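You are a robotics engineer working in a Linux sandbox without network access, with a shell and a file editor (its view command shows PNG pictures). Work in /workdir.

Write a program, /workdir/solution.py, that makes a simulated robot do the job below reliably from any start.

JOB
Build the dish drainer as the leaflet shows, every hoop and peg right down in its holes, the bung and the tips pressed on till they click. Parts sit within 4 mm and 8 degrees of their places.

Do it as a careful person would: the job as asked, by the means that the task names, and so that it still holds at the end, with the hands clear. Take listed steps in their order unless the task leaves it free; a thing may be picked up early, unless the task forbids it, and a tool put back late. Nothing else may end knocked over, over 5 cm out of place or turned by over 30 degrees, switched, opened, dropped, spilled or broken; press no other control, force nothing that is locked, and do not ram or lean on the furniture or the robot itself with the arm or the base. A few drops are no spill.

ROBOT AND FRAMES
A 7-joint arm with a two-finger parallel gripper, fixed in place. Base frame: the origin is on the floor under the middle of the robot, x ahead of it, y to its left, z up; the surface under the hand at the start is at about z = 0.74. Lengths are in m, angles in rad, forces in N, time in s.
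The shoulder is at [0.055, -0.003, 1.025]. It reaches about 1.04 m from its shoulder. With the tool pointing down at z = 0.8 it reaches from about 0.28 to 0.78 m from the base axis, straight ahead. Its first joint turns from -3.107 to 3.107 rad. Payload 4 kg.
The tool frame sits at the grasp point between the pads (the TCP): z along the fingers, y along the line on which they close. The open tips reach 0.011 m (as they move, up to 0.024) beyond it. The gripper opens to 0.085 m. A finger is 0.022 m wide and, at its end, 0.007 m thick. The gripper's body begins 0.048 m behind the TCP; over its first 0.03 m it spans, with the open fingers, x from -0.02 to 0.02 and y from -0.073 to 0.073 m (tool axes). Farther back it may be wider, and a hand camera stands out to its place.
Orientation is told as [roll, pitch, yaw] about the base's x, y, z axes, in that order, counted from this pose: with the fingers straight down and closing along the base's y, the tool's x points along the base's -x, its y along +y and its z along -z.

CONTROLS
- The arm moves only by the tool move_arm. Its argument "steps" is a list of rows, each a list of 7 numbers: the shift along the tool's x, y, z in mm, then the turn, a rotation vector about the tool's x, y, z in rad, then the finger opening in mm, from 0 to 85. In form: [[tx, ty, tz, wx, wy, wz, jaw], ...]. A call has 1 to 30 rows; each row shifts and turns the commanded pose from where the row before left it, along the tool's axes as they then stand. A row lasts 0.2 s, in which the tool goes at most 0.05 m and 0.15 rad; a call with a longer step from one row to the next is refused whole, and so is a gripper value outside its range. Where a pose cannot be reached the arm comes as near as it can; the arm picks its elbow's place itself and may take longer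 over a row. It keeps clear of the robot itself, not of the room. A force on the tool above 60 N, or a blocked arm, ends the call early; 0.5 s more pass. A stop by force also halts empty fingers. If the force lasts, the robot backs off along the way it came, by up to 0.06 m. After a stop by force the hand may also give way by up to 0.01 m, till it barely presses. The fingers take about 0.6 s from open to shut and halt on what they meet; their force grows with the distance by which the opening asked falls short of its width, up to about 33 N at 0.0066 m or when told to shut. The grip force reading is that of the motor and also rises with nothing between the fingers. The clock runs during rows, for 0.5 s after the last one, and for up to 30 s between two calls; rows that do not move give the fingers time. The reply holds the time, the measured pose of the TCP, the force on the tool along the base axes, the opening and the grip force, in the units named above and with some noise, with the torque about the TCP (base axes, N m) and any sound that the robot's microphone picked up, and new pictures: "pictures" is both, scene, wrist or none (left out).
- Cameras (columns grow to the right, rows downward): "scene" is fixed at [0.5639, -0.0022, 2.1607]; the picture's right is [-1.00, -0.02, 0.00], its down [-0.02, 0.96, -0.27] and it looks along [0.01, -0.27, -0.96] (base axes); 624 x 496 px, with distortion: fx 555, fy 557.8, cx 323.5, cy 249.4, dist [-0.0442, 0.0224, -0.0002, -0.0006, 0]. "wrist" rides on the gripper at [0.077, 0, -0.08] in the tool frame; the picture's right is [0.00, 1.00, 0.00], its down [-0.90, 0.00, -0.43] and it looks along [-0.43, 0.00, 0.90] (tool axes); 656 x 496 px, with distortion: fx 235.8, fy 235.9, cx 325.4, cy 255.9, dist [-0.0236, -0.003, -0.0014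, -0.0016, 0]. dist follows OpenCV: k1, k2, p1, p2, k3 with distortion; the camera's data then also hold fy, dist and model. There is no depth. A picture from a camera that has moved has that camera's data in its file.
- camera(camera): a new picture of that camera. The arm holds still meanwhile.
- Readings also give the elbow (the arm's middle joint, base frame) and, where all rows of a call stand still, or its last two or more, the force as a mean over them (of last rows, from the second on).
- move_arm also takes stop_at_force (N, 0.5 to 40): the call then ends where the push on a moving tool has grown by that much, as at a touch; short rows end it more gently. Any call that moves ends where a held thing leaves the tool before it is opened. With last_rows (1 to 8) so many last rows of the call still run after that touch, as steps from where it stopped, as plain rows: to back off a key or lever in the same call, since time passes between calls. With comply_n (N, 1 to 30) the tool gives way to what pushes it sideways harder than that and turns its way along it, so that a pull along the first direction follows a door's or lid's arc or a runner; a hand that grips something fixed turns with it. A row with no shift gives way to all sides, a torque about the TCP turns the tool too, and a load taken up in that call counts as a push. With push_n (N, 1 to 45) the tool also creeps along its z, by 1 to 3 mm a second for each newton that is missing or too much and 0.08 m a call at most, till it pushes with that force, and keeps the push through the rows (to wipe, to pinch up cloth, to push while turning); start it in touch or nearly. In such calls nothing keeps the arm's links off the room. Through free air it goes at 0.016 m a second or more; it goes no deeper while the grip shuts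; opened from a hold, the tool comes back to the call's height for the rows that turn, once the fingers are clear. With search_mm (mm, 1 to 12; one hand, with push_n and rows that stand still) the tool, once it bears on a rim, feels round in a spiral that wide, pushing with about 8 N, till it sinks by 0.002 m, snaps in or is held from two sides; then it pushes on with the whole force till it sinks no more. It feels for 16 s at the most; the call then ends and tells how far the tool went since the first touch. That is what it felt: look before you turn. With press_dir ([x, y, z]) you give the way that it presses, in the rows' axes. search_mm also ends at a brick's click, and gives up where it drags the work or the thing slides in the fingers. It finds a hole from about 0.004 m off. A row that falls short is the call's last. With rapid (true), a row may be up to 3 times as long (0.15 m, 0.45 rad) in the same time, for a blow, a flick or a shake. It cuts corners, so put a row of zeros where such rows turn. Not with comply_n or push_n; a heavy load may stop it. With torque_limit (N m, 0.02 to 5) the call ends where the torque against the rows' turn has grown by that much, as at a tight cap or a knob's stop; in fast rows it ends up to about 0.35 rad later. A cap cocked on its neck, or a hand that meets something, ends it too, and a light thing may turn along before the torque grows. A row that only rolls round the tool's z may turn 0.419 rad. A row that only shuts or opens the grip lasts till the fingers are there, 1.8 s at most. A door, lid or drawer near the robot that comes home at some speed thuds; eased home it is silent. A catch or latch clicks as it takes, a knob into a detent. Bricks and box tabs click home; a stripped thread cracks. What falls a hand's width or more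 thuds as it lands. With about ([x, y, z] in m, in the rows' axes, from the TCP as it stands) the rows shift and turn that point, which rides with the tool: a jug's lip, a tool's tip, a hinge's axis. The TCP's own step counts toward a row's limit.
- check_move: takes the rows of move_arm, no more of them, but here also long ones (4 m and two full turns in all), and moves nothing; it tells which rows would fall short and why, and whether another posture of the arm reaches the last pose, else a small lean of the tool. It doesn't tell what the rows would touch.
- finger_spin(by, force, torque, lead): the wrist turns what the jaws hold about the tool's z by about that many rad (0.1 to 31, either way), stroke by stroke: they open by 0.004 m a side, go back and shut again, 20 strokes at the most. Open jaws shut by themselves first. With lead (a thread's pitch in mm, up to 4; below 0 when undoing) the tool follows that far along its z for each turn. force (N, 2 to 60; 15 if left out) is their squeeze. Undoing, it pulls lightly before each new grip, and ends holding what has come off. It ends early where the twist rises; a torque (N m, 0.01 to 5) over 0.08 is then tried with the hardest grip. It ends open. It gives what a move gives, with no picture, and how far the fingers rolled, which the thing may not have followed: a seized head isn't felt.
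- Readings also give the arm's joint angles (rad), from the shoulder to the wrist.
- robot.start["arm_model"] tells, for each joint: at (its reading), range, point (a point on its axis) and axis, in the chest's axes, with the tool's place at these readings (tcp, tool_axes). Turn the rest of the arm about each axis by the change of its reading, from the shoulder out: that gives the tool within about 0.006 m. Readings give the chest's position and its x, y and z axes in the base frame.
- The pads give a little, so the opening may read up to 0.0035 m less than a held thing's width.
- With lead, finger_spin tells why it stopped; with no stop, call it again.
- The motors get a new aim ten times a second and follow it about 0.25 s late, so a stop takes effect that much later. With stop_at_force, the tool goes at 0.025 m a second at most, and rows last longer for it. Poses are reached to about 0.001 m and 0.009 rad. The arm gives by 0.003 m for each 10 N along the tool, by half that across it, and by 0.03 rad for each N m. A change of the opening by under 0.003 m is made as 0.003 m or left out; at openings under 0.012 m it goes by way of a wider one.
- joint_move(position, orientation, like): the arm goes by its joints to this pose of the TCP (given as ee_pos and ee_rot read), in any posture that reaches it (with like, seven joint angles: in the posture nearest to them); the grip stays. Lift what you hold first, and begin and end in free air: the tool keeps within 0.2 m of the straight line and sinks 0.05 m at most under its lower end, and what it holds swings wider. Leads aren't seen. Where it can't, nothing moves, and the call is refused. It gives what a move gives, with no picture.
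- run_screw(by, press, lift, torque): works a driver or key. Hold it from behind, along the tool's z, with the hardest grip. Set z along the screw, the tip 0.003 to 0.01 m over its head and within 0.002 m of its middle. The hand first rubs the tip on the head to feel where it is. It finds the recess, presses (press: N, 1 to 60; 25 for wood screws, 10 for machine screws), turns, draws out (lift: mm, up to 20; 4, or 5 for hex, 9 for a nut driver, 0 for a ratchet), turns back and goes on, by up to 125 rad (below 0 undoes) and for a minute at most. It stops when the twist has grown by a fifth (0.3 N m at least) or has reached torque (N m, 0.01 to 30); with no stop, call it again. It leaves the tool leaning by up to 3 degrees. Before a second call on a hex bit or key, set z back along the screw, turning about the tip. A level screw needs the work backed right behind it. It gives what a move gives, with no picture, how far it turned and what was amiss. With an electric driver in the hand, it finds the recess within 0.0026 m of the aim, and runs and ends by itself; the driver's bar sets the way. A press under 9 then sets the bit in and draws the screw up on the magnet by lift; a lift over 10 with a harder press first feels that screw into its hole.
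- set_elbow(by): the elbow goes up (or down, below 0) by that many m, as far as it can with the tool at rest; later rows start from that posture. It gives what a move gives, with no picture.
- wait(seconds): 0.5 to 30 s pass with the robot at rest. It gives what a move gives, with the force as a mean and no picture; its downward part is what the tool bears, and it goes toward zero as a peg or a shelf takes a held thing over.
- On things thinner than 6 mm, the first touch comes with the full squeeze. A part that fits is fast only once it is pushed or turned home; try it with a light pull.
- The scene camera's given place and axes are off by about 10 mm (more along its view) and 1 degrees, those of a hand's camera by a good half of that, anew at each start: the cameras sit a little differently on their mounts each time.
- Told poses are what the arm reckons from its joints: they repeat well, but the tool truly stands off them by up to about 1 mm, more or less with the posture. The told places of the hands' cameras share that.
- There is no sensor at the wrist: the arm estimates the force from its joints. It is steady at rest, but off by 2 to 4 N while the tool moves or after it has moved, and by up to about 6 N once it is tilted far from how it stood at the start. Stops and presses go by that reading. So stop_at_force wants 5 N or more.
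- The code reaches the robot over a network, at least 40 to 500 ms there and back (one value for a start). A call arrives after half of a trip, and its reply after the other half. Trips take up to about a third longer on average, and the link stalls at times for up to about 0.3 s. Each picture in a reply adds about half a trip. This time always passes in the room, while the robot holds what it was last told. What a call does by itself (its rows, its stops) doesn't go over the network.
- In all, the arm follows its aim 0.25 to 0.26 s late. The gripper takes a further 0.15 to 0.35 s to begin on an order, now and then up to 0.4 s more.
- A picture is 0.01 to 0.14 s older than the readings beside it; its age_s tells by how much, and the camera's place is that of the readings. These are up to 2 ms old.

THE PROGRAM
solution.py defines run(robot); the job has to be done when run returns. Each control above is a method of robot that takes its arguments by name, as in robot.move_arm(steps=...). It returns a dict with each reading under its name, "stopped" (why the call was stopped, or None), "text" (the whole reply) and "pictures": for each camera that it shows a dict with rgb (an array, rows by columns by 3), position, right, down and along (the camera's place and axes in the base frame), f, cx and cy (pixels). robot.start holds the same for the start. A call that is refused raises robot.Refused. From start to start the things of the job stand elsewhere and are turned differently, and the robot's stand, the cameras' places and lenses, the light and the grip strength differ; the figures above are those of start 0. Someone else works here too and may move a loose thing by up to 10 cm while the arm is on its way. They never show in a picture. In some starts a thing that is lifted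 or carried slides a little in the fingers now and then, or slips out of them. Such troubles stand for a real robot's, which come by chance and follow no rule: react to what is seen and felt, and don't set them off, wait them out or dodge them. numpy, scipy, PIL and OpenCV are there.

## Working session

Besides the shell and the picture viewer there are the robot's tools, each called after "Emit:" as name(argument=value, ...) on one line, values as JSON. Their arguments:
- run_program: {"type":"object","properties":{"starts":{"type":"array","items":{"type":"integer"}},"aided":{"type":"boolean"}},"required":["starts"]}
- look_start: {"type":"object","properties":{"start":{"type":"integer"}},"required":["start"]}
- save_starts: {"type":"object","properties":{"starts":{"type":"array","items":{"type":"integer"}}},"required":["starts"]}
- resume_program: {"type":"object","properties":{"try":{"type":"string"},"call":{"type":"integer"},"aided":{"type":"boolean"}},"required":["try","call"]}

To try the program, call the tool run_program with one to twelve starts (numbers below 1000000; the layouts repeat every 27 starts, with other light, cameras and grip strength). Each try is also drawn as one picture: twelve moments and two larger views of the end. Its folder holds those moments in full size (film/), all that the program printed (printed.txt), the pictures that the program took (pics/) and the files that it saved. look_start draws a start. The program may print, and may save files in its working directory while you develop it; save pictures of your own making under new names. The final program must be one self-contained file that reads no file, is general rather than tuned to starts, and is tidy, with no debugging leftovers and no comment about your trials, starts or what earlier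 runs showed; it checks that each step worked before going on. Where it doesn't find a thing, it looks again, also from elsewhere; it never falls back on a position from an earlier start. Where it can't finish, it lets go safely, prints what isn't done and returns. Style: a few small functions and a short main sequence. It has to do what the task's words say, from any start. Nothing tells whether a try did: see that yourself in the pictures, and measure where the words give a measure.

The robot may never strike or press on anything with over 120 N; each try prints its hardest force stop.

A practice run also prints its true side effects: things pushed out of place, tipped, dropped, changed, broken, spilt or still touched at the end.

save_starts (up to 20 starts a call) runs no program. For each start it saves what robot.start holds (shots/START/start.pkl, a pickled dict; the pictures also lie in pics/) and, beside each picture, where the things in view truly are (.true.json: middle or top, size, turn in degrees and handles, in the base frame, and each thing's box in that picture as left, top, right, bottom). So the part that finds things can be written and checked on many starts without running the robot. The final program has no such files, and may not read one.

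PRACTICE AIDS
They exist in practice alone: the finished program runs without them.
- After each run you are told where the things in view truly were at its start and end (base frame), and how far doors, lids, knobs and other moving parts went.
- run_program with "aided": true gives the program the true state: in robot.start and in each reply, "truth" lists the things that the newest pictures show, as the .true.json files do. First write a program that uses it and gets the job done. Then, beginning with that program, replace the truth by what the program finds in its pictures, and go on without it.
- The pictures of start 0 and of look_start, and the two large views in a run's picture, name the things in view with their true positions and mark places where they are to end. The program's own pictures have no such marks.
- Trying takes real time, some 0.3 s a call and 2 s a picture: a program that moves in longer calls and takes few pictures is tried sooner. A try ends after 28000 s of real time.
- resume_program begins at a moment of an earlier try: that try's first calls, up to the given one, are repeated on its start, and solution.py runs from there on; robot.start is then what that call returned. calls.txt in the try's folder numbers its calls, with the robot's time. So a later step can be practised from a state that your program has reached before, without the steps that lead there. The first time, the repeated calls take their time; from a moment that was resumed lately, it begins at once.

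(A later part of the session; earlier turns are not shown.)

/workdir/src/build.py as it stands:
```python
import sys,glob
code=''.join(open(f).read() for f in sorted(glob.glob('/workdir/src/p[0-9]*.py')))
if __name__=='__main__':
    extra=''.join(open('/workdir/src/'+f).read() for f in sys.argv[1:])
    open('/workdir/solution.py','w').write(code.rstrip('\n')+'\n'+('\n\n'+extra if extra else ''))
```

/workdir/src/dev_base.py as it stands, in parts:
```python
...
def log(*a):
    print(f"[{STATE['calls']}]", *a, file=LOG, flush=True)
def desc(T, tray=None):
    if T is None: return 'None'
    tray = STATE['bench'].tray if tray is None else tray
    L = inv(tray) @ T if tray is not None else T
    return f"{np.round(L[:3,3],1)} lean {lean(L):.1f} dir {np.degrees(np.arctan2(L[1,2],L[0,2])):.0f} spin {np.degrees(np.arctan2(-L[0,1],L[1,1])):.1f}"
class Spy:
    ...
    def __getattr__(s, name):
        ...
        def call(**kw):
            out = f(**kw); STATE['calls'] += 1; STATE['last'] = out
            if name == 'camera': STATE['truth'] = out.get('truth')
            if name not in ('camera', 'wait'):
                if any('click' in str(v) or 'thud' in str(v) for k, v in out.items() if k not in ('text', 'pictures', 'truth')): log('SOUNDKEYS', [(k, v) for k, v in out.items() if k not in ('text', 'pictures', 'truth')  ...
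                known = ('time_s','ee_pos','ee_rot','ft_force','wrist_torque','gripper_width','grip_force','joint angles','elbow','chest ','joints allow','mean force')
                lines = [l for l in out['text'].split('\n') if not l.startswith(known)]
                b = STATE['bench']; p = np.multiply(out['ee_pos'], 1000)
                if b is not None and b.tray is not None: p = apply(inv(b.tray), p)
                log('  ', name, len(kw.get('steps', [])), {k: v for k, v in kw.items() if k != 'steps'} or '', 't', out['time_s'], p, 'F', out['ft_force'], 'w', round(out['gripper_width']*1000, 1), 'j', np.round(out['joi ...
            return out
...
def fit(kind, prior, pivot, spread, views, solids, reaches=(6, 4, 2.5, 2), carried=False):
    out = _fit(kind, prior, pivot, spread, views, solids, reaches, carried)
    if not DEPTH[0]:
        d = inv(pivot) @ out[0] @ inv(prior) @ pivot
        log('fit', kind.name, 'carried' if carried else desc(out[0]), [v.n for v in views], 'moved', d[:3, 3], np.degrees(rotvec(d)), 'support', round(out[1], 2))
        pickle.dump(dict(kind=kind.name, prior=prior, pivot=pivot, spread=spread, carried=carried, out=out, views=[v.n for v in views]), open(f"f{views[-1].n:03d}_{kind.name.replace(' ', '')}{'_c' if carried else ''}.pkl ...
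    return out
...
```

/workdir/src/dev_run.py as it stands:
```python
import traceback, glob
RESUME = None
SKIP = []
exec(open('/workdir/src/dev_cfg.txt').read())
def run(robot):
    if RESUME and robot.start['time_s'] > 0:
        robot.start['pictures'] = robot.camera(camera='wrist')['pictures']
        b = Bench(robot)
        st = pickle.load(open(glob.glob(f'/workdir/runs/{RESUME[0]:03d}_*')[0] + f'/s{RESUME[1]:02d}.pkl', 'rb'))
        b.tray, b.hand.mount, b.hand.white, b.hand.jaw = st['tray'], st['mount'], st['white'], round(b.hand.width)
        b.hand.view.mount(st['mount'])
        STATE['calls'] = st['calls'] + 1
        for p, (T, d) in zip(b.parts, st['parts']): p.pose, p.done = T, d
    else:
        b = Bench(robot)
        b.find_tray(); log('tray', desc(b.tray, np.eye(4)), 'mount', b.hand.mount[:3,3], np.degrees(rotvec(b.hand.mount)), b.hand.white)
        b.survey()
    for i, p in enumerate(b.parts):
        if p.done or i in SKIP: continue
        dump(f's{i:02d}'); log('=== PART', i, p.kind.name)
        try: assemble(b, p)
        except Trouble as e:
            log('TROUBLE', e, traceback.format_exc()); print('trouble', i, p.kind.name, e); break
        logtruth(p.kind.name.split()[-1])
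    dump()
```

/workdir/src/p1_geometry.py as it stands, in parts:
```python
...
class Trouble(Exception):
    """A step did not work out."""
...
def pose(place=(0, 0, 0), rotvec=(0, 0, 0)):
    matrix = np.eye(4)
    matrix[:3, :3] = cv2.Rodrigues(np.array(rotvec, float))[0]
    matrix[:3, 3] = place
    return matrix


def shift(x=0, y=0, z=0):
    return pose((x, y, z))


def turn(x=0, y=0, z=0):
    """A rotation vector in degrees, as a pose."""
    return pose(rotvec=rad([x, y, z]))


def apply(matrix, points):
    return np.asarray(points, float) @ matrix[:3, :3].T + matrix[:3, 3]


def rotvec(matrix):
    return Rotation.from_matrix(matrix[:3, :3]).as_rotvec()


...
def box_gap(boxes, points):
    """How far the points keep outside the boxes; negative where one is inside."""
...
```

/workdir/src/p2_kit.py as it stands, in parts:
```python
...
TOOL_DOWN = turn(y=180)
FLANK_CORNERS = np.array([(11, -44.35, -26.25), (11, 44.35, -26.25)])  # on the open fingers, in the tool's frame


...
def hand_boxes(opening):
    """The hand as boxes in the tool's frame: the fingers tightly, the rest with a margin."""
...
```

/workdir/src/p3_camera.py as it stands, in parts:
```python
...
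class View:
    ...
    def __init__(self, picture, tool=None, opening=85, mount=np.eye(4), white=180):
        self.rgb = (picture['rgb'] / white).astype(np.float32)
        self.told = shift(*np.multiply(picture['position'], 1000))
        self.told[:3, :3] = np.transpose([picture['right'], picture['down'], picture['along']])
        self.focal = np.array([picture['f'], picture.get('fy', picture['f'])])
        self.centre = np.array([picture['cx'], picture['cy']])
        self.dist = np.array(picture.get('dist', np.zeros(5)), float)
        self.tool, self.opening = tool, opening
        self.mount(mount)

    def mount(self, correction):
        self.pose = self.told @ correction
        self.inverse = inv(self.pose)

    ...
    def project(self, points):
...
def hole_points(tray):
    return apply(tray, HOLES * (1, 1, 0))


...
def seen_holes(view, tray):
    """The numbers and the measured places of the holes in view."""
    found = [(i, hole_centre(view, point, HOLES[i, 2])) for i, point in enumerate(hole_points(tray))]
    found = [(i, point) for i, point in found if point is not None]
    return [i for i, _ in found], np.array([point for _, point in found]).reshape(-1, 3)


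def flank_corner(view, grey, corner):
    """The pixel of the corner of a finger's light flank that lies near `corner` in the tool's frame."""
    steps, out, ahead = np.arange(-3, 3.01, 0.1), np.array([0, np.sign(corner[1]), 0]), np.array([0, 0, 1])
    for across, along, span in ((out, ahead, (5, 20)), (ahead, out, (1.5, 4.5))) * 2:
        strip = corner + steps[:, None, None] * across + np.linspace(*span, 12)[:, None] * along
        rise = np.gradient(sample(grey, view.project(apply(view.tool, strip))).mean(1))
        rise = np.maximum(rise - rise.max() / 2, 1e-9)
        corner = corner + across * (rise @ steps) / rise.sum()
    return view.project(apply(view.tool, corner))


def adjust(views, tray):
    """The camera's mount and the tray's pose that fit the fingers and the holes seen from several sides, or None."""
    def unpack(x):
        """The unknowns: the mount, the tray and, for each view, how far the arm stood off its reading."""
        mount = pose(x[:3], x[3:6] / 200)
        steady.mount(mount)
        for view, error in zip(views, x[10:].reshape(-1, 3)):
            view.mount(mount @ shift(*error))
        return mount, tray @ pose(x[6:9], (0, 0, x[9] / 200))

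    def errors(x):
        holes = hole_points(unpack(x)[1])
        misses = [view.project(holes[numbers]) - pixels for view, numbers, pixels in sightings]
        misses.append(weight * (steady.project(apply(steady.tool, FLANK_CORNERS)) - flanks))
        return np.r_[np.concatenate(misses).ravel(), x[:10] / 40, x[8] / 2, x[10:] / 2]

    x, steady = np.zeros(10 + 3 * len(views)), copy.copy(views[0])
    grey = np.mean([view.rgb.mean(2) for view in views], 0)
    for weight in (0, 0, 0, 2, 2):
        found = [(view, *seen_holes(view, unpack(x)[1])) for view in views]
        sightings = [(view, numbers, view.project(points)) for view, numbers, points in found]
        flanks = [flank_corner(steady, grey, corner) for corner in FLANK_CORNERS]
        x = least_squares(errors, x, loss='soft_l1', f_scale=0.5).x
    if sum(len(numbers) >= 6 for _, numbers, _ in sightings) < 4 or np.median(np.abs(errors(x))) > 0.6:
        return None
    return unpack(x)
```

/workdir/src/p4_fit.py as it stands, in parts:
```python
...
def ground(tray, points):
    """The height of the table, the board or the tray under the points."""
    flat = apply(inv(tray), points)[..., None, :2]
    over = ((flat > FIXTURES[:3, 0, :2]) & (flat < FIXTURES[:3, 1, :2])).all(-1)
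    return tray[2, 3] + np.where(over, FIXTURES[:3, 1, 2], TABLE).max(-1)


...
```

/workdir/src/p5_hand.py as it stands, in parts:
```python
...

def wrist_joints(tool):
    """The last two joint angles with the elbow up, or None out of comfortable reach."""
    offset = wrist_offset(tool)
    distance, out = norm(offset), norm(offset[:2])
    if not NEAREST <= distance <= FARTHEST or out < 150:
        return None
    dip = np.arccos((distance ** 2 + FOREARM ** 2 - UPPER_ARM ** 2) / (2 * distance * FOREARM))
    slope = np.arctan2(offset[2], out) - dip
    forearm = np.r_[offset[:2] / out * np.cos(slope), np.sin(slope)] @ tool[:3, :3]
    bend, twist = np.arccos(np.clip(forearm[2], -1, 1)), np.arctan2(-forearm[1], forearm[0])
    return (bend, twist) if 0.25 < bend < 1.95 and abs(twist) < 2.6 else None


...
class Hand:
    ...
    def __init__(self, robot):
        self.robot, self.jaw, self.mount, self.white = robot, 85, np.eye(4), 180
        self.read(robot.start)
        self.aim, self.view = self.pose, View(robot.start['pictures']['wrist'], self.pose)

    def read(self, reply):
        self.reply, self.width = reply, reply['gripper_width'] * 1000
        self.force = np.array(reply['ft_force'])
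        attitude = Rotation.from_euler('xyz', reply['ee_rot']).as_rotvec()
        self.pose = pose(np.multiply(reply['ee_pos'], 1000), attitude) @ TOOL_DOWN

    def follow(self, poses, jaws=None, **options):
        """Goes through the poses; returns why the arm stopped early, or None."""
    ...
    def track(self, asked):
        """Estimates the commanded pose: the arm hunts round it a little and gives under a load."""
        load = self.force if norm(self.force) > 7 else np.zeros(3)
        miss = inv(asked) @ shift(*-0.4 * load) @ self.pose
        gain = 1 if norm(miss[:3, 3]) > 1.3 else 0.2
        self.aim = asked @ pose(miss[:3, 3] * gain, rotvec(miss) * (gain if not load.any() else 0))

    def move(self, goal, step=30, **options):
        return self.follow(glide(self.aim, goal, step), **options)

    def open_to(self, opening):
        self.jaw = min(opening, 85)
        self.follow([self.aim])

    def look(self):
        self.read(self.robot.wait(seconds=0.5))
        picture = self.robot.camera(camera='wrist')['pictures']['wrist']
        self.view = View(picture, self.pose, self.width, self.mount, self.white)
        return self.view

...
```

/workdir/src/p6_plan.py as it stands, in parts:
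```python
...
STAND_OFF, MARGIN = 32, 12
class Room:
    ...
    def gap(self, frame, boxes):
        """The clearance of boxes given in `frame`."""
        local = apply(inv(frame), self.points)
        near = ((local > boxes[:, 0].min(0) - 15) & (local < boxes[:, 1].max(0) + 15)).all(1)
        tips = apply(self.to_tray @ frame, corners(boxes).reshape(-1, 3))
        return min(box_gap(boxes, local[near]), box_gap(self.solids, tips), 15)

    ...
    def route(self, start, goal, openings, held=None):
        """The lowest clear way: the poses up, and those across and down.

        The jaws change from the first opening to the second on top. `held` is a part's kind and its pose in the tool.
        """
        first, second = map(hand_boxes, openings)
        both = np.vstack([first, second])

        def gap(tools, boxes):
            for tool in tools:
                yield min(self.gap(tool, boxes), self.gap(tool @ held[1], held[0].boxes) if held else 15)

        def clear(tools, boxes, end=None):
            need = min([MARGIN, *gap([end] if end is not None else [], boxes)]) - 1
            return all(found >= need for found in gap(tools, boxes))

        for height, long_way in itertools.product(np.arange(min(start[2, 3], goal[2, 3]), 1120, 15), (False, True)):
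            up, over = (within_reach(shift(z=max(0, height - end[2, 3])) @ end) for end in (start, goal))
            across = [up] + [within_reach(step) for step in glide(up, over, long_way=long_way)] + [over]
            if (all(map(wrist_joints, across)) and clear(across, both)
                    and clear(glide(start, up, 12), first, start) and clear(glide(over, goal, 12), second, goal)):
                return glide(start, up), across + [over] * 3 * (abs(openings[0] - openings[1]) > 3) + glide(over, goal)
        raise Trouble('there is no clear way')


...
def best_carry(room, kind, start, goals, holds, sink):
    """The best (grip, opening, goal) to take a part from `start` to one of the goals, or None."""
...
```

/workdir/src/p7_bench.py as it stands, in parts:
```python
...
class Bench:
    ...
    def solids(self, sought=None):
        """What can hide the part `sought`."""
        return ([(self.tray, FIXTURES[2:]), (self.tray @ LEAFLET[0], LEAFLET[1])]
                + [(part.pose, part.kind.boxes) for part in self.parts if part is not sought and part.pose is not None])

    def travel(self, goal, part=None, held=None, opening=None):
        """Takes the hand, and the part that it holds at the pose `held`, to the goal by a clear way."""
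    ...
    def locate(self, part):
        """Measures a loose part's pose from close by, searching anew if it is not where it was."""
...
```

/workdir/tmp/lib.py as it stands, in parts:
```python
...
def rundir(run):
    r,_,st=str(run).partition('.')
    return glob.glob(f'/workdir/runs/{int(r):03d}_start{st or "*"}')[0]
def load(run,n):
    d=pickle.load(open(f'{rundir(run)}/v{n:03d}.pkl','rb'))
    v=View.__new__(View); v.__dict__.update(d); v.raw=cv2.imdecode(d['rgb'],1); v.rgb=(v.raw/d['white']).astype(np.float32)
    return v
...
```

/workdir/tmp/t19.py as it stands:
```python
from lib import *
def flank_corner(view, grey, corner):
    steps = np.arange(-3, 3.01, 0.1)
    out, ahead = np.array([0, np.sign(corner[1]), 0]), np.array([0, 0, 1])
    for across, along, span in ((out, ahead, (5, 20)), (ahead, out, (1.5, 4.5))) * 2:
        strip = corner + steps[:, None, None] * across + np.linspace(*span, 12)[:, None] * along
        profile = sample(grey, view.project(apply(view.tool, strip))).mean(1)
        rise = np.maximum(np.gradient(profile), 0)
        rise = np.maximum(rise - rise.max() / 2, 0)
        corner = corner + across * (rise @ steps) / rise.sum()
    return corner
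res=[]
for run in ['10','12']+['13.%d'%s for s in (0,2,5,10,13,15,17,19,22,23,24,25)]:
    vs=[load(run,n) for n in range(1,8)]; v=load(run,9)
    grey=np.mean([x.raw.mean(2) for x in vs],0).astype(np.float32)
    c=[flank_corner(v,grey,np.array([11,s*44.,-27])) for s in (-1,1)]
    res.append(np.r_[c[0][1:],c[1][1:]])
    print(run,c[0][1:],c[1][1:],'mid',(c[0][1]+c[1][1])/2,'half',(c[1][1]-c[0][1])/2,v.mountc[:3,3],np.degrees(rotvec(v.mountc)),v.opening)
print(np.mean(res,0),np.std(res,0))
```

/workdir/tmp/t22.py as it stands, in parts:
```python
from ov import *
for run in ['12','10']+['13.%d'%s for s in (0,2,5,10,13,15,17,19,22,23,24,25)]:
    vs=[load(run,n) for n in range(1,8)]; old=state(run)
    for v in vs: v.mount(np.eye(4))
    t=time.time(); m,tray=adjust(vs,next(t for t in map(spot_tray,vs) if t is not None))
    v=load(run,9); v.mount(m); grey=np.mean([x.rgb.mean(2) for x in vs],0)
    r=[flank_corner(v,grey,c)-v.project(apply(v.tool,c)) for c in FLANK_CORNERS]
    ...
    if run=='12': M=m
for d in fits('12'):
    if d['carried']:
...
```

```bash
cd /workdir/tmp; cat > t23.py <<'E'
from lib import *
for n in list(range(1,12))+[16,22,25,28,31,64,70]:
    v=load('12',n); e=inv(v.tool)@v.told
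    if n==1: e0=e
    d=e@inv(e0); print(n,e[:3,3],np.degrees(rotvec(d)),d[:3,3])
E
python3 t23.py
```

```text
1 [ 77.41   1.   -79.76] [ 0.  0. -0.] [0. 0. 0.]
2 [ 77.42   0.8  -79.84] [-0.01  0.02 -0.02] [ 0.02 -0.16 -0.06]
3 [ 77.96   0.41 -79.75] [ 0.    0.07 -0.05] [ 0.64 -0.52  0.11]
4 [ 77.58  -0.83 -79.79] [ 0.07  0.04 -0.03] [ 0.21 -1.9   0.02]
5 [ 76.7   -1.17 -79.72] [ 0.02  0.06 -0.08] [-0.64 -2.09  0.13]
6 [ 76.25   0.37 -79.11] [ 0.01  0.03 -0.05] [-1.13 -0.59  0.7 ]
7 [ 76.43   0.99 -79.48] [ 0.02 -0.04  0.02] [-1.05 -0.06  0.22]
8 [ 77.57   0.03 -79.95] [ 0.    0.09 -0.01] [ 0.28 -0.96 -0.06]
9 [ 76.77  -0.85 -79.61] [ 0.11 -0.01 -0.05] [-0.67 -1.94  0.13]
10 [ 77.85   1.24 -79.65] [ 0.01  0.05 -0.  ] [0.5  0.23 0.18]
11 [ 76.1   -0.41 -79.86] [-0.    0.03 -0.01] [-1.28 -1.39 -0.06]
16 [ 76.98  -1.14 -79.4 ] [ 0.01  0.03 -0.01] [-0.39 -2.15  0.4 ]
22 [ 76.62  -0.87 -79.6 ] [ 0.14  0.04 -0.03] [-0.73 -2.03  0.22]
25 [ 76.74  -1.05 -79.82] [ 0.06 -0.01 -0.01] [-0.7  -2.12 -0.07]
28 [ 77.7    0.12 -79.52] [0.07 0.14 0.03] [ 0.48 -1.03  0.43]
31 [ 77.06  -1.15 -79.55] [ 0.04  0.01 -0.09] [-0.35 -2.08  0.22]
64 [ 76.72  -0.76 -79.4 ] [ 0.11  0.   -0.06] [-0.7  -1.84  0.37]
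70 [ 76.93  -1.15 -79.7 ] [ 0.07 -0.   -0.02] [-0.5  -2.22  0.06]
```

```bash
cd /workdir/tmp; cat > t23.py <<'E'
from lib import *
for run in ['12','10','13.0','13.5','13.22']:
    ns=sorted(int(f[-7:-4]) for f in glob.glob(rundir(run)+'/v*.pkl'))
    vs=[load(run,n) for n in ns]
    A=np.vstack([np.c_[v.tool[:3,:3],np.eye(3)] for v in vs]); y=np.concatenate([v.told[:3,3]-v.tool[:3,3] for v in vs])
    x=np.linalg.lstsq(A,y,rcond=None)[0]; r=(y-A@x).reshape(-1,3)
    print(run,x,'res',r.std(0),np.abs(r).max(0))
    if run=='12':
        for v in vs[:12]+vs[14:34:2]: print('  ',v.n,v.tool[:3,3].round(),v.told[:3,3]-apply(v.tool,x[:3]))
E
python3 t23.py; cat ../start0/pics/000_wrist.json
```

```text
12 [ 76.89   0.01 -80.02   0.72   0.78  -0.39] res [0.17 0.18 0.15] [0.51 0.5  0.51]
   1 [ 534. -379.  868.] [ 0.67  0.81 -0.45]
   2 [ 562. -370.  868.] [ 0.79  0.41 -0.37]
   3 [ 575. -408.  882.] [ 0.87  0.7  -0.36]
   4 [ 581. -424.  882.] [ 0.67  0.85 -0.28]
   5 [ 563. -438.  882.] [ 0.92  0.78 -0.28]
   6 [ 480. -480.  900.] [ 0.66  0.79 -0.55]
   7 [ 540. -430.  882.] [ 0.51  0.97 -0.5 ]
   8 [ 309. -548.  934.] [ 0.58  0.31 -0.19]
   9 [ 456. -435.  933.] [ 0.65  0.6  -0.38]
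   10 [ 395. -620.  934.] [ 1.23  0.88 -0.52]
   11 [ 105. -637.  934.] [ 0.77  0.49 -0.02]
   12 [ 349. -437.  827.] [ 0.57  0.89 -0.4 ]
   15 [ 343. -439.  833.] [ 0.68  0.83 -0.43]
   17 [ 575. -533.  817.] [ 0.54  0.99 -0.54]
   19 [ 384. -610.  897.] [ 0.58  0.87 -0.72]
   21 [ 428. -704.  856.] [ 0.93  0.86 -0.3 ]
   23 [ 502. -581.  863.] [ 0.62  1.12 -0.41]
   25 [ 491. -600.  974.] [ 0.71  0.8  -0.25]
   27 [ 765. -285.  935.] [ 0.79  1.12 -0.51]
   29 [ 633. -466.  937.] [ 1.    0.62 -0.48]
   31 [ 511. -465.  891.] [ 0.94  0.7  -0.46]
   33 [ 661. -231.  894.] [ 0.72  0.69 -0.56]
10 [ 76.91   0.02 -79.99   0.25  -0.57  -0.25] res [0.13 0.17 0.15] [0.36 0.48 0.36]
13.0 [ 77.02  -0.04 -79.68   0.51  -0.61   0.02] res [0.21 0.16 0.16] [0.44 0.39 0.33]
13.5 [ 76.99  -0.02 -79.72   0.86   0.37  -0.08] res [0.15 0.16 0.16] [0.44 0.46 0.39]
13.22 [ 76.93   0.01 -79.97   0.11  -1.03  -0.35] res [0.15 0.16 0.18] [0.39 0.37 0.37]
{"position": [0.1996, -0.4069, 1.1045], "right": [0.0011, 1.0, 0.0003], "down": [0.9026, -0.0011, 0.4304], "along": [0.4304, -0.0002, -0.9026], "f": 235.8, "cx": 325.4, "cy": 255.9, "fy": 235.9, "dist": [-0.0236, -0.003, -0.0014, -0.0016, 0], "model": "radial", "age_s": 0.03}
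```

```bash
cd /workdir; cat > tmp/ed.py <<'E'
def sub(f,a,b):
    s=open('/workdir/src/'+f).read(); assert s.count(a)==1,(f,s.count(a),a); open('/workdir/src/'+f,'w').write(s.replace(a,b))
E
cd tmp; python3 - <<'E'
from ed import sub
sub('p3_camera.py',"        self.told = shift(*np.multiply(picture['position'], 1000))\n","        self.told = shift(*np.multiply(picture['position'], 1000) if tool is None else apply(tool, CAMERA_PLACE))\n")
sub('p2_kit.py',"FLANK_CORNERS = np.array([(11, -44.35, -26.25), (11, 44.35, -26.25)])  # on the open fingers, in the tool's frame\n","CAMERA_PLACE = (77, 0, -80)  # in the tool's frame, as are the rear corners of the open fingers' light flanks\nFLANK_CORNERS = np.array([(11, -44.35, -26.25), (11, 44.35, -26.25)])\n")
s=open('lib.py').read()
s=s.replace("""    return v
def state""","""    if int(float(run))<=13:
        v.told=v.told.copy(); v.told[:3,3]=apply(v.tool,CAMERA_PLACE); v.mount(v.mountc)
    return v
def state""")
open('lib.py','w').write(s)
E
python3 t19.py | cut -c1-100; python3 t22.py
```

```text
10 [-43.63 -27.08] [ 44.4  -27.08] mid 0.3871640530646765 half 44.017538236375685 [0.8  0.96 7.08] [
12 [-43.86 -27.76] [ 44.42 -27.47] mid 0.2774383691171991 half 44.13795133600355 [ 3.73  0.31 -3.03]
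13.0 [-44.06 -26.92] [ 44.32 -26.77] mid 0.1313188750964045 half 44.18674204737284 [ 3.43 -0.22 -5.4
13.2 [-43.71 -27.1 ] [ 44.31 -27.11] mid 0.2991747898259973 half 44.01270129901332 [-0.61 -5.45  2.8
13.5 [-43.98 -26.94] [ 44.39 -27.09] mid 0.20549498231338248 half 44.183681957010926 [ 1.63 -5.28  2
13.10 [-43.76 -26.71] [ 44.6  -26.78] mid 0.42183810695910395 half 44.17964644930471 [ 1.92 -0.36  5
13.13 [-43.94 -26.95] [ 44.43 -26.71] mid 0.24169860005002874 half 44.18341299378321 [ 0.03 -0.48 -6
13.15 [-44.03 -26.74] [ 44.22 -27.01] mid 0.09838836460978584 half 44.12490706088106 [ 0.42  3.73 -2
13.17 [-44.02 -26.32] [ 44.52 -26.62] mid 0.251466089901605 half 44.27106281851838 [1.01 0.55 3.07] 
13.19 [-44.02 -26.78] [ 44.21 -26.87] mid 0.09506646706154598 half 44.11936272478371 [  1.18  -5.06 
13.22 [-44.16 -25.14] [ 44.78 -25.22] mid 0.31015341922104867 half 44.46763416430993 [-1.64  0.39 -3
13.23 [-43.9  -26.05] [ 44.75 -26.47] mid 0.4253258337431056 half 44.32147067001651 [ 3.11 -3.    5.
13.24 [-43.93 -26.66] [ 44.26 -26.89] mid 0.16627979058368325 half 44.09701593749206 [-7.59 -0.16 -6
13.25 [-43.73 -26.61] [ 44.62 -26.98] mid 0.4456351396167797 half 44.17299420740062 [ 2.4  -2.79  3.
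[-43.91 -26.7   44.45 -26.79] [0.15 0.57 0.18 0.5 ]
12 [-0.35 -0.75  0.86] [-0.01  0.03 -0.  ] tray [ 551.35 -467.62  773.3 ] -135.01 old [ 552.04 -466.83  773.96] [-0.3   0.41 -0.28 -0.24] 1.9
10 [-0.22 -0.55  0.21] [-0.1  -0.04  0.09] tray [ 481.89 -396.2   773.85] -135.17 old [ 482.01 -396.68  773.79] [-0.    0.56  0.18  0.93] 1.8
13.0 [ 0.03 -0.14  0.18] [-0.01 -0.02  0.03] tray [ 552.07 -467.06  773.92] -135.08 old [ 552.49 -467.56  773.9 ] [0.07 0.9  0.22 0.66] 1.8
13.2 [-0.57 -0.78  0.28] [-0.01  0.09 -0.1 ] tray [ 410.48 -396.98  773.49] -135.03 old [ 410.89 -397.65  773.76] [-0.02 -0.23 -0.2  -0.43] 1.8
13.5 [-0.42 -0.64  0.46] [-0.    0.12 -0.15] tray [ 551.61 -467.5   773.58] -135.13 old [ 552.31 -467.19  773.92] [ 0.52 -0.5   0.34 -0.5 ] 1.8
13.10 [-0.24 -0.22  0.16] [-0.    0.02 -0.01] tray [ 516.6  -431.65  774.01] -135.01 old [ 517.28 -431.27  773.91] [0.74 0.37 0.77 0.53] 1.8
13.13 [ 0.   -0.45  0.25] [-0.02 -0.02  0.05] tray [ 552.02 -325.83  773.76] -135.08 old [ 551.99 -326.8   773.95] [ 0.35  0.06  0.25 -0.35] 1.6
13.15 [-0.37 -0.19  0.11] [-0.01  0.05 -0.04] tray [ 551.95 -325.46  773.97] -135.13 old [ 552.66 -325.42  773.95] [-0.33  0.53 -0.19  1.07] 1.9
13.17 [-1.1  -0.22  0.08] [ 0.01  0.25 -0.31] tray [ 481.98 -324.97  773.97] -134.71 old [ 481.22 -325.24  773.84] [-0.37 -0.16 -0.43 -0.3 ] 2.1
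13.19 [-0.45  0.09 -0.09] [ 0.    0.08 -0.09] tray [ 481.58 -395.92  774.26] -134.92 old [ 481.66 -396.68  773.92] [-0.49  1.63 -0.17  1.61] 2.0
13.22 [-0.66  0.41 -0.68] [-0.    0.09 -0.08] tray [ 552.88 -467.3   775.  ] -135.01 old [ 553.02 -468.36  774.08] [-0.23 -0.46 -0.37 -0.48] 2.0
13.23 [-0.26  0.03 -0.06] [-0.    0.01  0.01] tray [ 446.32 -431.42  774.45] -135.12 old [ 446.99 -430.72  774.15] [ 0.87 -0.41  0.9   0.88] 1.9
13.24 [-0.03 -0.25 -0.03] [-0.01 -0.01  0.02] tray [ 516.42 -290.61  774.22] -135.06 old [ 515.79 -289.73  773.96] [0.52 0.31 0.62 0.91] 1.8
13.25 [-0.98 -0.61  0.25] [-0.01  0.2  -0.25] tray [ 516.82 -432.24  773.88] -134.97 old [ 517.57 -431.62  773.93] [ 0.4  -0.84  0.17 -0.53] 2.0
16 bung [-0.8  0.5  0.9] [-1.1  0.3 -0. ] 0.74 [-0.4  0.2  1.9] [-1.   0.3 -0.1] 0.75
22 cup [ 1.1  0.1 -1.1] [ 0.1  0.3 -0.1] 0.45 [ 1.3 -0.2  0. ] [ 0.3  0.2 -0.1] 0.45
25 divider [-1.  -0.1  0.5] [0.3 0.6 0.4] 0.42 [-0.5 -0.4  1.2] [0.2 0.5 0.4] 0.47
28 tall hoop [-1.1 -0.1  2.1] [ 0.2 -0.4  0.6] 0.52 [-0.7 -0.3  1.2] [ 0.1 -0.3  0.9] 0.42
31 plate hoop [-1.2  0.8  0.7] [-0.5  0.3 -0.9] 0.84 [-0.4  0.7 -1.1] [-0.4 -0.9 -1.1] 0.75
34 plate hoop [-1.2  0.8  1.6] [-0.3  0.4 -0.9] 0.8 [-0.8  0.6  2. ] [-0.3  0.4 -1. ] 0.77
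37 plate hoop [-0.8  0.7  1.6] [-0.8  0.4 -1. ] 0.82 [-0.6  0.7 -0.7] [-0.7 -0.1 -1.3] 0.74
40 plate hoop [-1.1  0.7  0.8] [-0.4  0.1 -0.9] 0.81 [-1.1  0.5  1.6] [-0.4  0.4 -1. ] 0.8
43 plate hoop [-0.6  0.8 -1.1] [ 0.1 -0.4 -1.3] 0.71 [-0.3  0.5 -0.3] [ 0.1 -0.4 -1.4] 0.71
46 plate hoop [-1.3  1.  -0.6] [-0.8 -0.6 -1.4] 0.65 [-0.8  0.7  0.4] [-1.  -0.4 -1.3] 0.65
49 peg [-0.6  0.3  2.2] [-0.2  0.4  0. ] 0.88 [-0.1 -0.   3. ] [-0.2  0.3  0. ] 0.89
52 peg [-1.2  0.2  1.1] [-0.2  0.6 -0. ] 0.78 [-0.6 -0.1  1.8] [-0.2  0.4  0. ] 0.79
55 peg [-2.   0.2  0.9] [-0.1 -0.  -0. ] 0.81 [-1.1 -0.1  1.4] [-0.1 -0.2 -0. ] 0.7
58 peg [-0.8  0.2  0.8] [-0.1 -0.3  0. ] 0.77 [0.2 0.  1.1] [-0.  -0.5  0.1] 0.67
64 tip [-1.7  0.1  1.7] [-0.5 -7.3  0. ] 0.65 [-1.2 -0.5  2.5] [-0.5 -8.5 -0.1] 0.61
70 tip [-1.8 -0.3  1. ] [-0.5 -6.  -0.2] 0.5 [-1.2 -0.7  1.7] [-0.4 -6.4 -0.1] 0.52
76 tip [-2.4 -0.4  0.1] [-0.9 -4.7 -0.2] 0.53 [-1.5 -1.2  0.5] [-0.9 -4.  -0.1] 0.57
82 tip [-1.5  0.4  1.4] [-0.6 -6.7 -0. ] 0.66 [-1.  -0.1  2.2] [-0.6 -7.3  0. ] 0.64
```

```bash
cd /workdir/tmp; python3 - <<'E'
from ed import sub
import re
s=open('/workdir/src/p3_camera.py').read()
a=s.index('def flank_corner'); b=s.index('def adjust')
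s=s[:a]+s[b:]
open('/workdir/src/p3_camera.py','w').write(s)
sub('p3_camera.py',"fit the fingers and the holes","fit the holes")
sub('p3_camera.py',"        steady.mount(mount)\n","")
sub('p3_camera.py','''        misses.append(weight * (steady.project(apply(steady.tool, FLANK_CORNERS)) - flanks))
''','')
sub('p3_camera.py','''    x, steady = np.zeros(10 + 3 * len(views)), copy.copy(views[0])
    grey = np.mean([view.rgb.mean(2) for view in views], 0)
    for weight in (0, 0, 0, 2, 2):
''','''    x = np.zeros(10 + 3 * len(views))
    for _ in range(4):
''')
sub('p3_camera.py','''        flanks = [flank_corner(steady, grey, corner) for corner in FLANK_CORNERS]
''','')
sub('p2_kit.py',"CAMERA_PLACE = (77, 0, -80)  # in the tool's frame, as are the rear corners of the open fingers' light flanks\nFLANK_CORNERS = np.array([(11, -44.35, -26.25), (11, 44.35, -26.25)])\n","CAMERA_PLACE = (77, 0, -80)  # in the tool's frame\n")
# reach limits
sub('p5_hand.py','''def wrist_joints(tool):
    """The last two joint angles with the elbow up, or None out of comfortable reach."""''','''def wrist_joints(tool, roll=2.6):
    """The last two joint angles with the elbow up, or None out of comfortable reach."""''')
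sub('p5_hand.py',"abs(twist) < 2.6 else None","abs(twist) < roll else None")
sub('p6_plan.py',"if (all(map(wrist_joints, across)) and clear","if (all(wrist_joints(step, 2.8) for step in across) and clear")
sub('p5_hand.py',"self.robot, self.jaw, self.mount, self.white = robot, 85, np.eye(4), 180","self.robot, self.jaw, self.mount, self.white, self.heard = robot, 85, np.eye(4), 180, ''")
sub('p5_hand.py',"        self.force = np.array(reply['ft_force'])\n","        self.heard += reply.get('heard', '')\n")
sub('p5_hand.py','''        """Estimates the commanded pose: the arm hunts round it a little and gives under a load."""
        load = self.force if norm(self.force) > 7 else np.zeros(3)
        miss = inv(asked) @ shift(*-0.4 * load) @ self.pose
        gain = 1 if norm(miss[:3, 3]) > 1.3 else 0.2
        self.aim = asked @ pose(miss[:3, 3] * gain, rotvec(miss) * (gain if not load.any() else 0))
''','''        """Estimates the commanded pose, round which the arm hunts a little."""
        miss = inv(asked) @ self.pose
        gain = 1 if norm(miss[:3, 3]) > 1.3 else 0.2
        self.aim = asked @ pose(miss[:3, 3] * gain, rotvec(miss) * gain)
''')
sub('p5_hand.py','''    def open_to(''','''    def press(self, force, **options):
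        """Pushes straight down with that force, then eases off."""
        down = (-self.aim[2, :3]).tolist()
        self.follow([self.aim] * 10, push_n=force, press_dir=down, **options)
        self.follow([self.aim] * 7, push_n=1, press_dir=down)

    def open_to(''')
E
cat > ../src/p8_handle.py <<'E'


# ---------------------------------------------------------------- handling

FREE_SPOTS = [(x, -170) for x in range(-180, 400, 60)] + [(-60, -30), (20, -30)]


def seat_of(bench, part):
    """Where the part belongs: upright, under the mouth of its base as that was last seen."""
    if part.base is None:
        return bench.tray @ part.seat
    mouth = part.base.pose @ part.seat @ shift(z=part.kind.entry)
    return pose(mouth[:3, 3] - (0, 0, part.kind.entry), (0, 0, np.arctan2(mouth[1, 0], mouth[0, 0])))


def resting_places(bench, part, rests, spins):
    """Poses in which the part could be set down well clear of all else."""
    room, places = bench.room(part), []
    for x, y in FREE_SPOTS:
        spot = bench.tray @ shift(x, y)
        spot[2, 3] = ground(bench.tray, spot[:3, 3])
        reach = norm(part.kind.points - part.kind.middle, axis=1).max() + 12
        if box_gap(np.array([[(-reach, -reach, 1), (reach, reach, 99)]]), apply(inv(spot), room.points)) > 0:
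            places += [spot @ turn(z=spin) @ rest for rest in rests for spin in spins]
    return places


def plan(bench, part):
    """The next carry as (grip, opening, goal, seats): to the seat if a firm grip allows, else to a better rest."""
    kind, room = part.kind, bench.room(part)
    seats = [seat_of(bench, part) @ turn(z=spin) for spin in kind.spins]
    choices = [(seats, [grip for grip in kind.grips if grip.firm])]
    if kind.rests:
        choices.append((resting_places(bench, part, kind.rests[:1], kind.spins), kind.grips))
        choices.append((resting_places(bench, part, kind.rests[1:2], (0, 180)), kind.grips))
    for goals, holds in choices:
        carry = best_carry(room, kind, part.pose, goals, holds, kind.entry if goals is seats else 0)
        if carry:
            return (*carry, goals is seats)
    raise Trouble('there is no way to grip it')


def refit(bench, part, view, spread=(2, 2, 0.3, 0.5, 0.5, 1)):
    """Corrects a resting part's pose from one picture; returns the share of its outline found."""
    pivot = shift(*apply(part.pose, part.kind.middle))
    part.pose, support = fit(part.kind, part.pose, pivot, spread, [view], bench.solids(part), (5, 3, 2, 2))
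    return support


def seat_error(bench, part, view):
    """How far the seat lies from where it was thought to be, as seen from the present posture."""
    if part.base is not None:
        before = seat_of(bench, part)
        refit(bench, part.base, view)
        return seat_of(bench, part) @ inv(before)
    numbers, points = seen_holes(view, bench.tray)
    misses = points - hole_points(bench.tray)[numbers]
    weights = np.exp(-(norm(points - seat_of(bench, part)[:3, 3], axis=1) / 80) ** 2)
    return shift(*weights @ misses / (weights.sum() + 0.2))


class Carry:
    """A part on its way, from the grip to the release. `held` is its pose in the tool's frame."""

    def __init__(self, bench, part, grip):
        self.bench, self.hand, self.part, self.grip, self.held = bench, bench.hand, part, grip, None

    def take(self, opening):
        """Grips the part and lifts it clear."""
        hand, part, grip = self.hand, self.part, self.grip
        self.bench.travel(part.pose @ grip.tool @ shift(z=-STAND_OFF), opening=opening)
        if refit(self.bench, part, hand.look()) < 0.25:
            raise Trouble('it is no longer there')
        tool = part.pose @ grip.tool
        hand.move(tool @ shift(z=-STAND_OFF))
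        if hand.move(tool, 4, stop_at_force=9):
            raise Trouble('the fingers met something')
        x, _, z = (inv(hand.pose) @ tool)[:3, 3]
        hand.open_to(0)
        if not -5 < hand.width - grip.width < 3:
            raise Trouble('the fingers missed it')
        self.held = shift(x, 0, z) @ inv(grip.tool)
        if hand.move(shift(z=25 if part.rack is None else 50) @ hand.aim, 4, stop_at_force=15):
            raise Trouble('it did not come up')

    def bring(self, placed):
        """Carries the part to that pose and measures how it sits in the hand; returns the picture."""
        self.bench.travel(placed @ inv(self.held), self.part, self.held)
        view = self.hand.look()
        fits = [fit(self.part.kind, self.held, shift(*self.grip.spot), spread, [view], self.bench.solids(self.part),
                    reaches, carried=True)
                for spread, reaches in (((0.5, 0.3, 0.3, 1, 1, 0.5), (4, 3, 2, 2)), ((4, 0.3, 4, 2, 8, 0.5), (12, 8, 5, 3, 2, 2)))]
        self.held, support = fits[fits[1][1] > fits[0][1] + 0.12]
        if support < 0.2:
            raise Trouble('it does not sit right in the hand')
        return view

    def beside(self, placed):
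        """A clear pose next to `placed`, in which the part does not hide its seat."""
        room, tool = self.bench.room(self.part), placed @ inv(self.held)
        for side in (22, -22):
            aside = shift(*side * tool[:3, 1] * (1, 1, 0)) @ tool
            if wrist_joints(aside) and min(room.gap(aside, hand_boxes(self.hand.width)),
                                           room.gap(aside @ self.held, self.part.kind.boxes)) > 4:
                return aside @ self.held
        return placed

    def height(self, goal):
        return (self.hand.pose @ self.held)[2, 3] - goal[2, 3]

    def put_in(self, goal):
        """Lowers the part into its seat and presses it home, looking again if it does not go."""
        hand, kind = self.hand, self.part.kind
        hover = shift(z=kind.entry + 9)
        for _ in range(3):
            view = self.bring(self.beside(hover @ goal))
            aimed = seat_error(self.bench, self.part, view) @ goal
            goal = aimed if self.part.base else goal
            hand.heard = ''
            hand.move(hover @ aimed @ inv(self.held), 10)
            hand.move(shift(z=-8) @ aimed @ inv(self.held), 3, stop_at_force=8)
            log('touch', desc(inv(goal) @ hand.pose @ self.held, np.eye(4)))
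            if self.height(goal) > 0.7 * kind.entry:
                hand.press(12, search_mm=3)
                log('searched', desc(inv(goal) @ hand.pose @ self.held, np.eye(4)))
            hand.press(22 if kind.click else 10)
            log('pressed', desc(inv(goal) @ hand.pose @ self.held, np.eye(4)))
            if 'snap' in hand.heard if kind.click else self.height(goal) < 4:
                return self.release(goal)
            hand.move(shift(z=kind.entry + 9 - self.height(goal)) @ hand.aim, 4, stop_at_force=15)
        raise Trouble('it does not go in')

    def set_down(self, goal):
        self.bring(shift(z=12) @ goal)
        self.hand.move(shift(z=4) @ goal @ inv(self.held))
        self.hand.move(shift(z=-4) @ goal @ inv(self.held), 1, stop_at_force=5)
        self.release(self.hand.pose @ self.held)

    def release(self, placed):
        self.part.pose, self.held = placed, None
        self.hand.open_to(max(self.hand.width, self.grip.width) + 8)
        self.hand.move(self.hand.aim @ shift(z=-STAND_OFF), 8)


def assemble(bench, part):
    for _ in range(4):
        if part.rack is None:
            bench.locate(part)
        grip, opening, goal, seats = plan(bench, part)
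        carry = Carry(bench, part, grip)
        carry.take(opening)
        (carry.put_in if seats else carry.set_down)(goal)
        if seats:
            seat = part.pose
            support = refit(bench, part, bench.hand.look(), (2, 2, 1, 2, 2, 2))
            log('placed', desc(inv(seat) @ part.pose, np.eye(4)), support)
            part.pose, part.done = seat, True
            return
E
cd ..; python3 - <<'E'
s=open('src/dev_base.py').read()
s=s.replace("""                if any('click' in str(v) or 'thud' in str(v) for k, v in out.items() if k not in ('text', 'pictures', 'truth')): log('SOUNDKEYS', [(k, v) for k, v in out.items() if k not in ('text', 'pictures', 'truth') and ('click' in str(v) or 'thud' in str(v))])
""","")
s=s.replace("{k: v for k, v in kw.items() if k != 'steps'}","{k: v for k, v in kw.items() if k not in ('steps', 'press_dir')}")
s=s.replace("""{'_c' if carried else ''}.pkl\"""","""{'_c%d' % spread[0] if carried else ''}.pkl\"""")
s=s.replace("""            if name not in ('camera', 'wait'):""","""            if name not in ('camera', 'wait') or 'heard' in out:""")
open('src/dev_base.py','w').write(s)
s=open('src/dev_run.py').read()
s=s.replace("print('trouble', i, p.kind.name, e); break","print('trouble', i, p.kind.name, e); b.hand.look(); break")
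open('src/dev_run.py','w').write(s)
E
python3 src/build.py dev_base.py dev_run.py; python3 -c "import ast;ast.parse(open('solution.py').read())"
```

```text
(no output)
```

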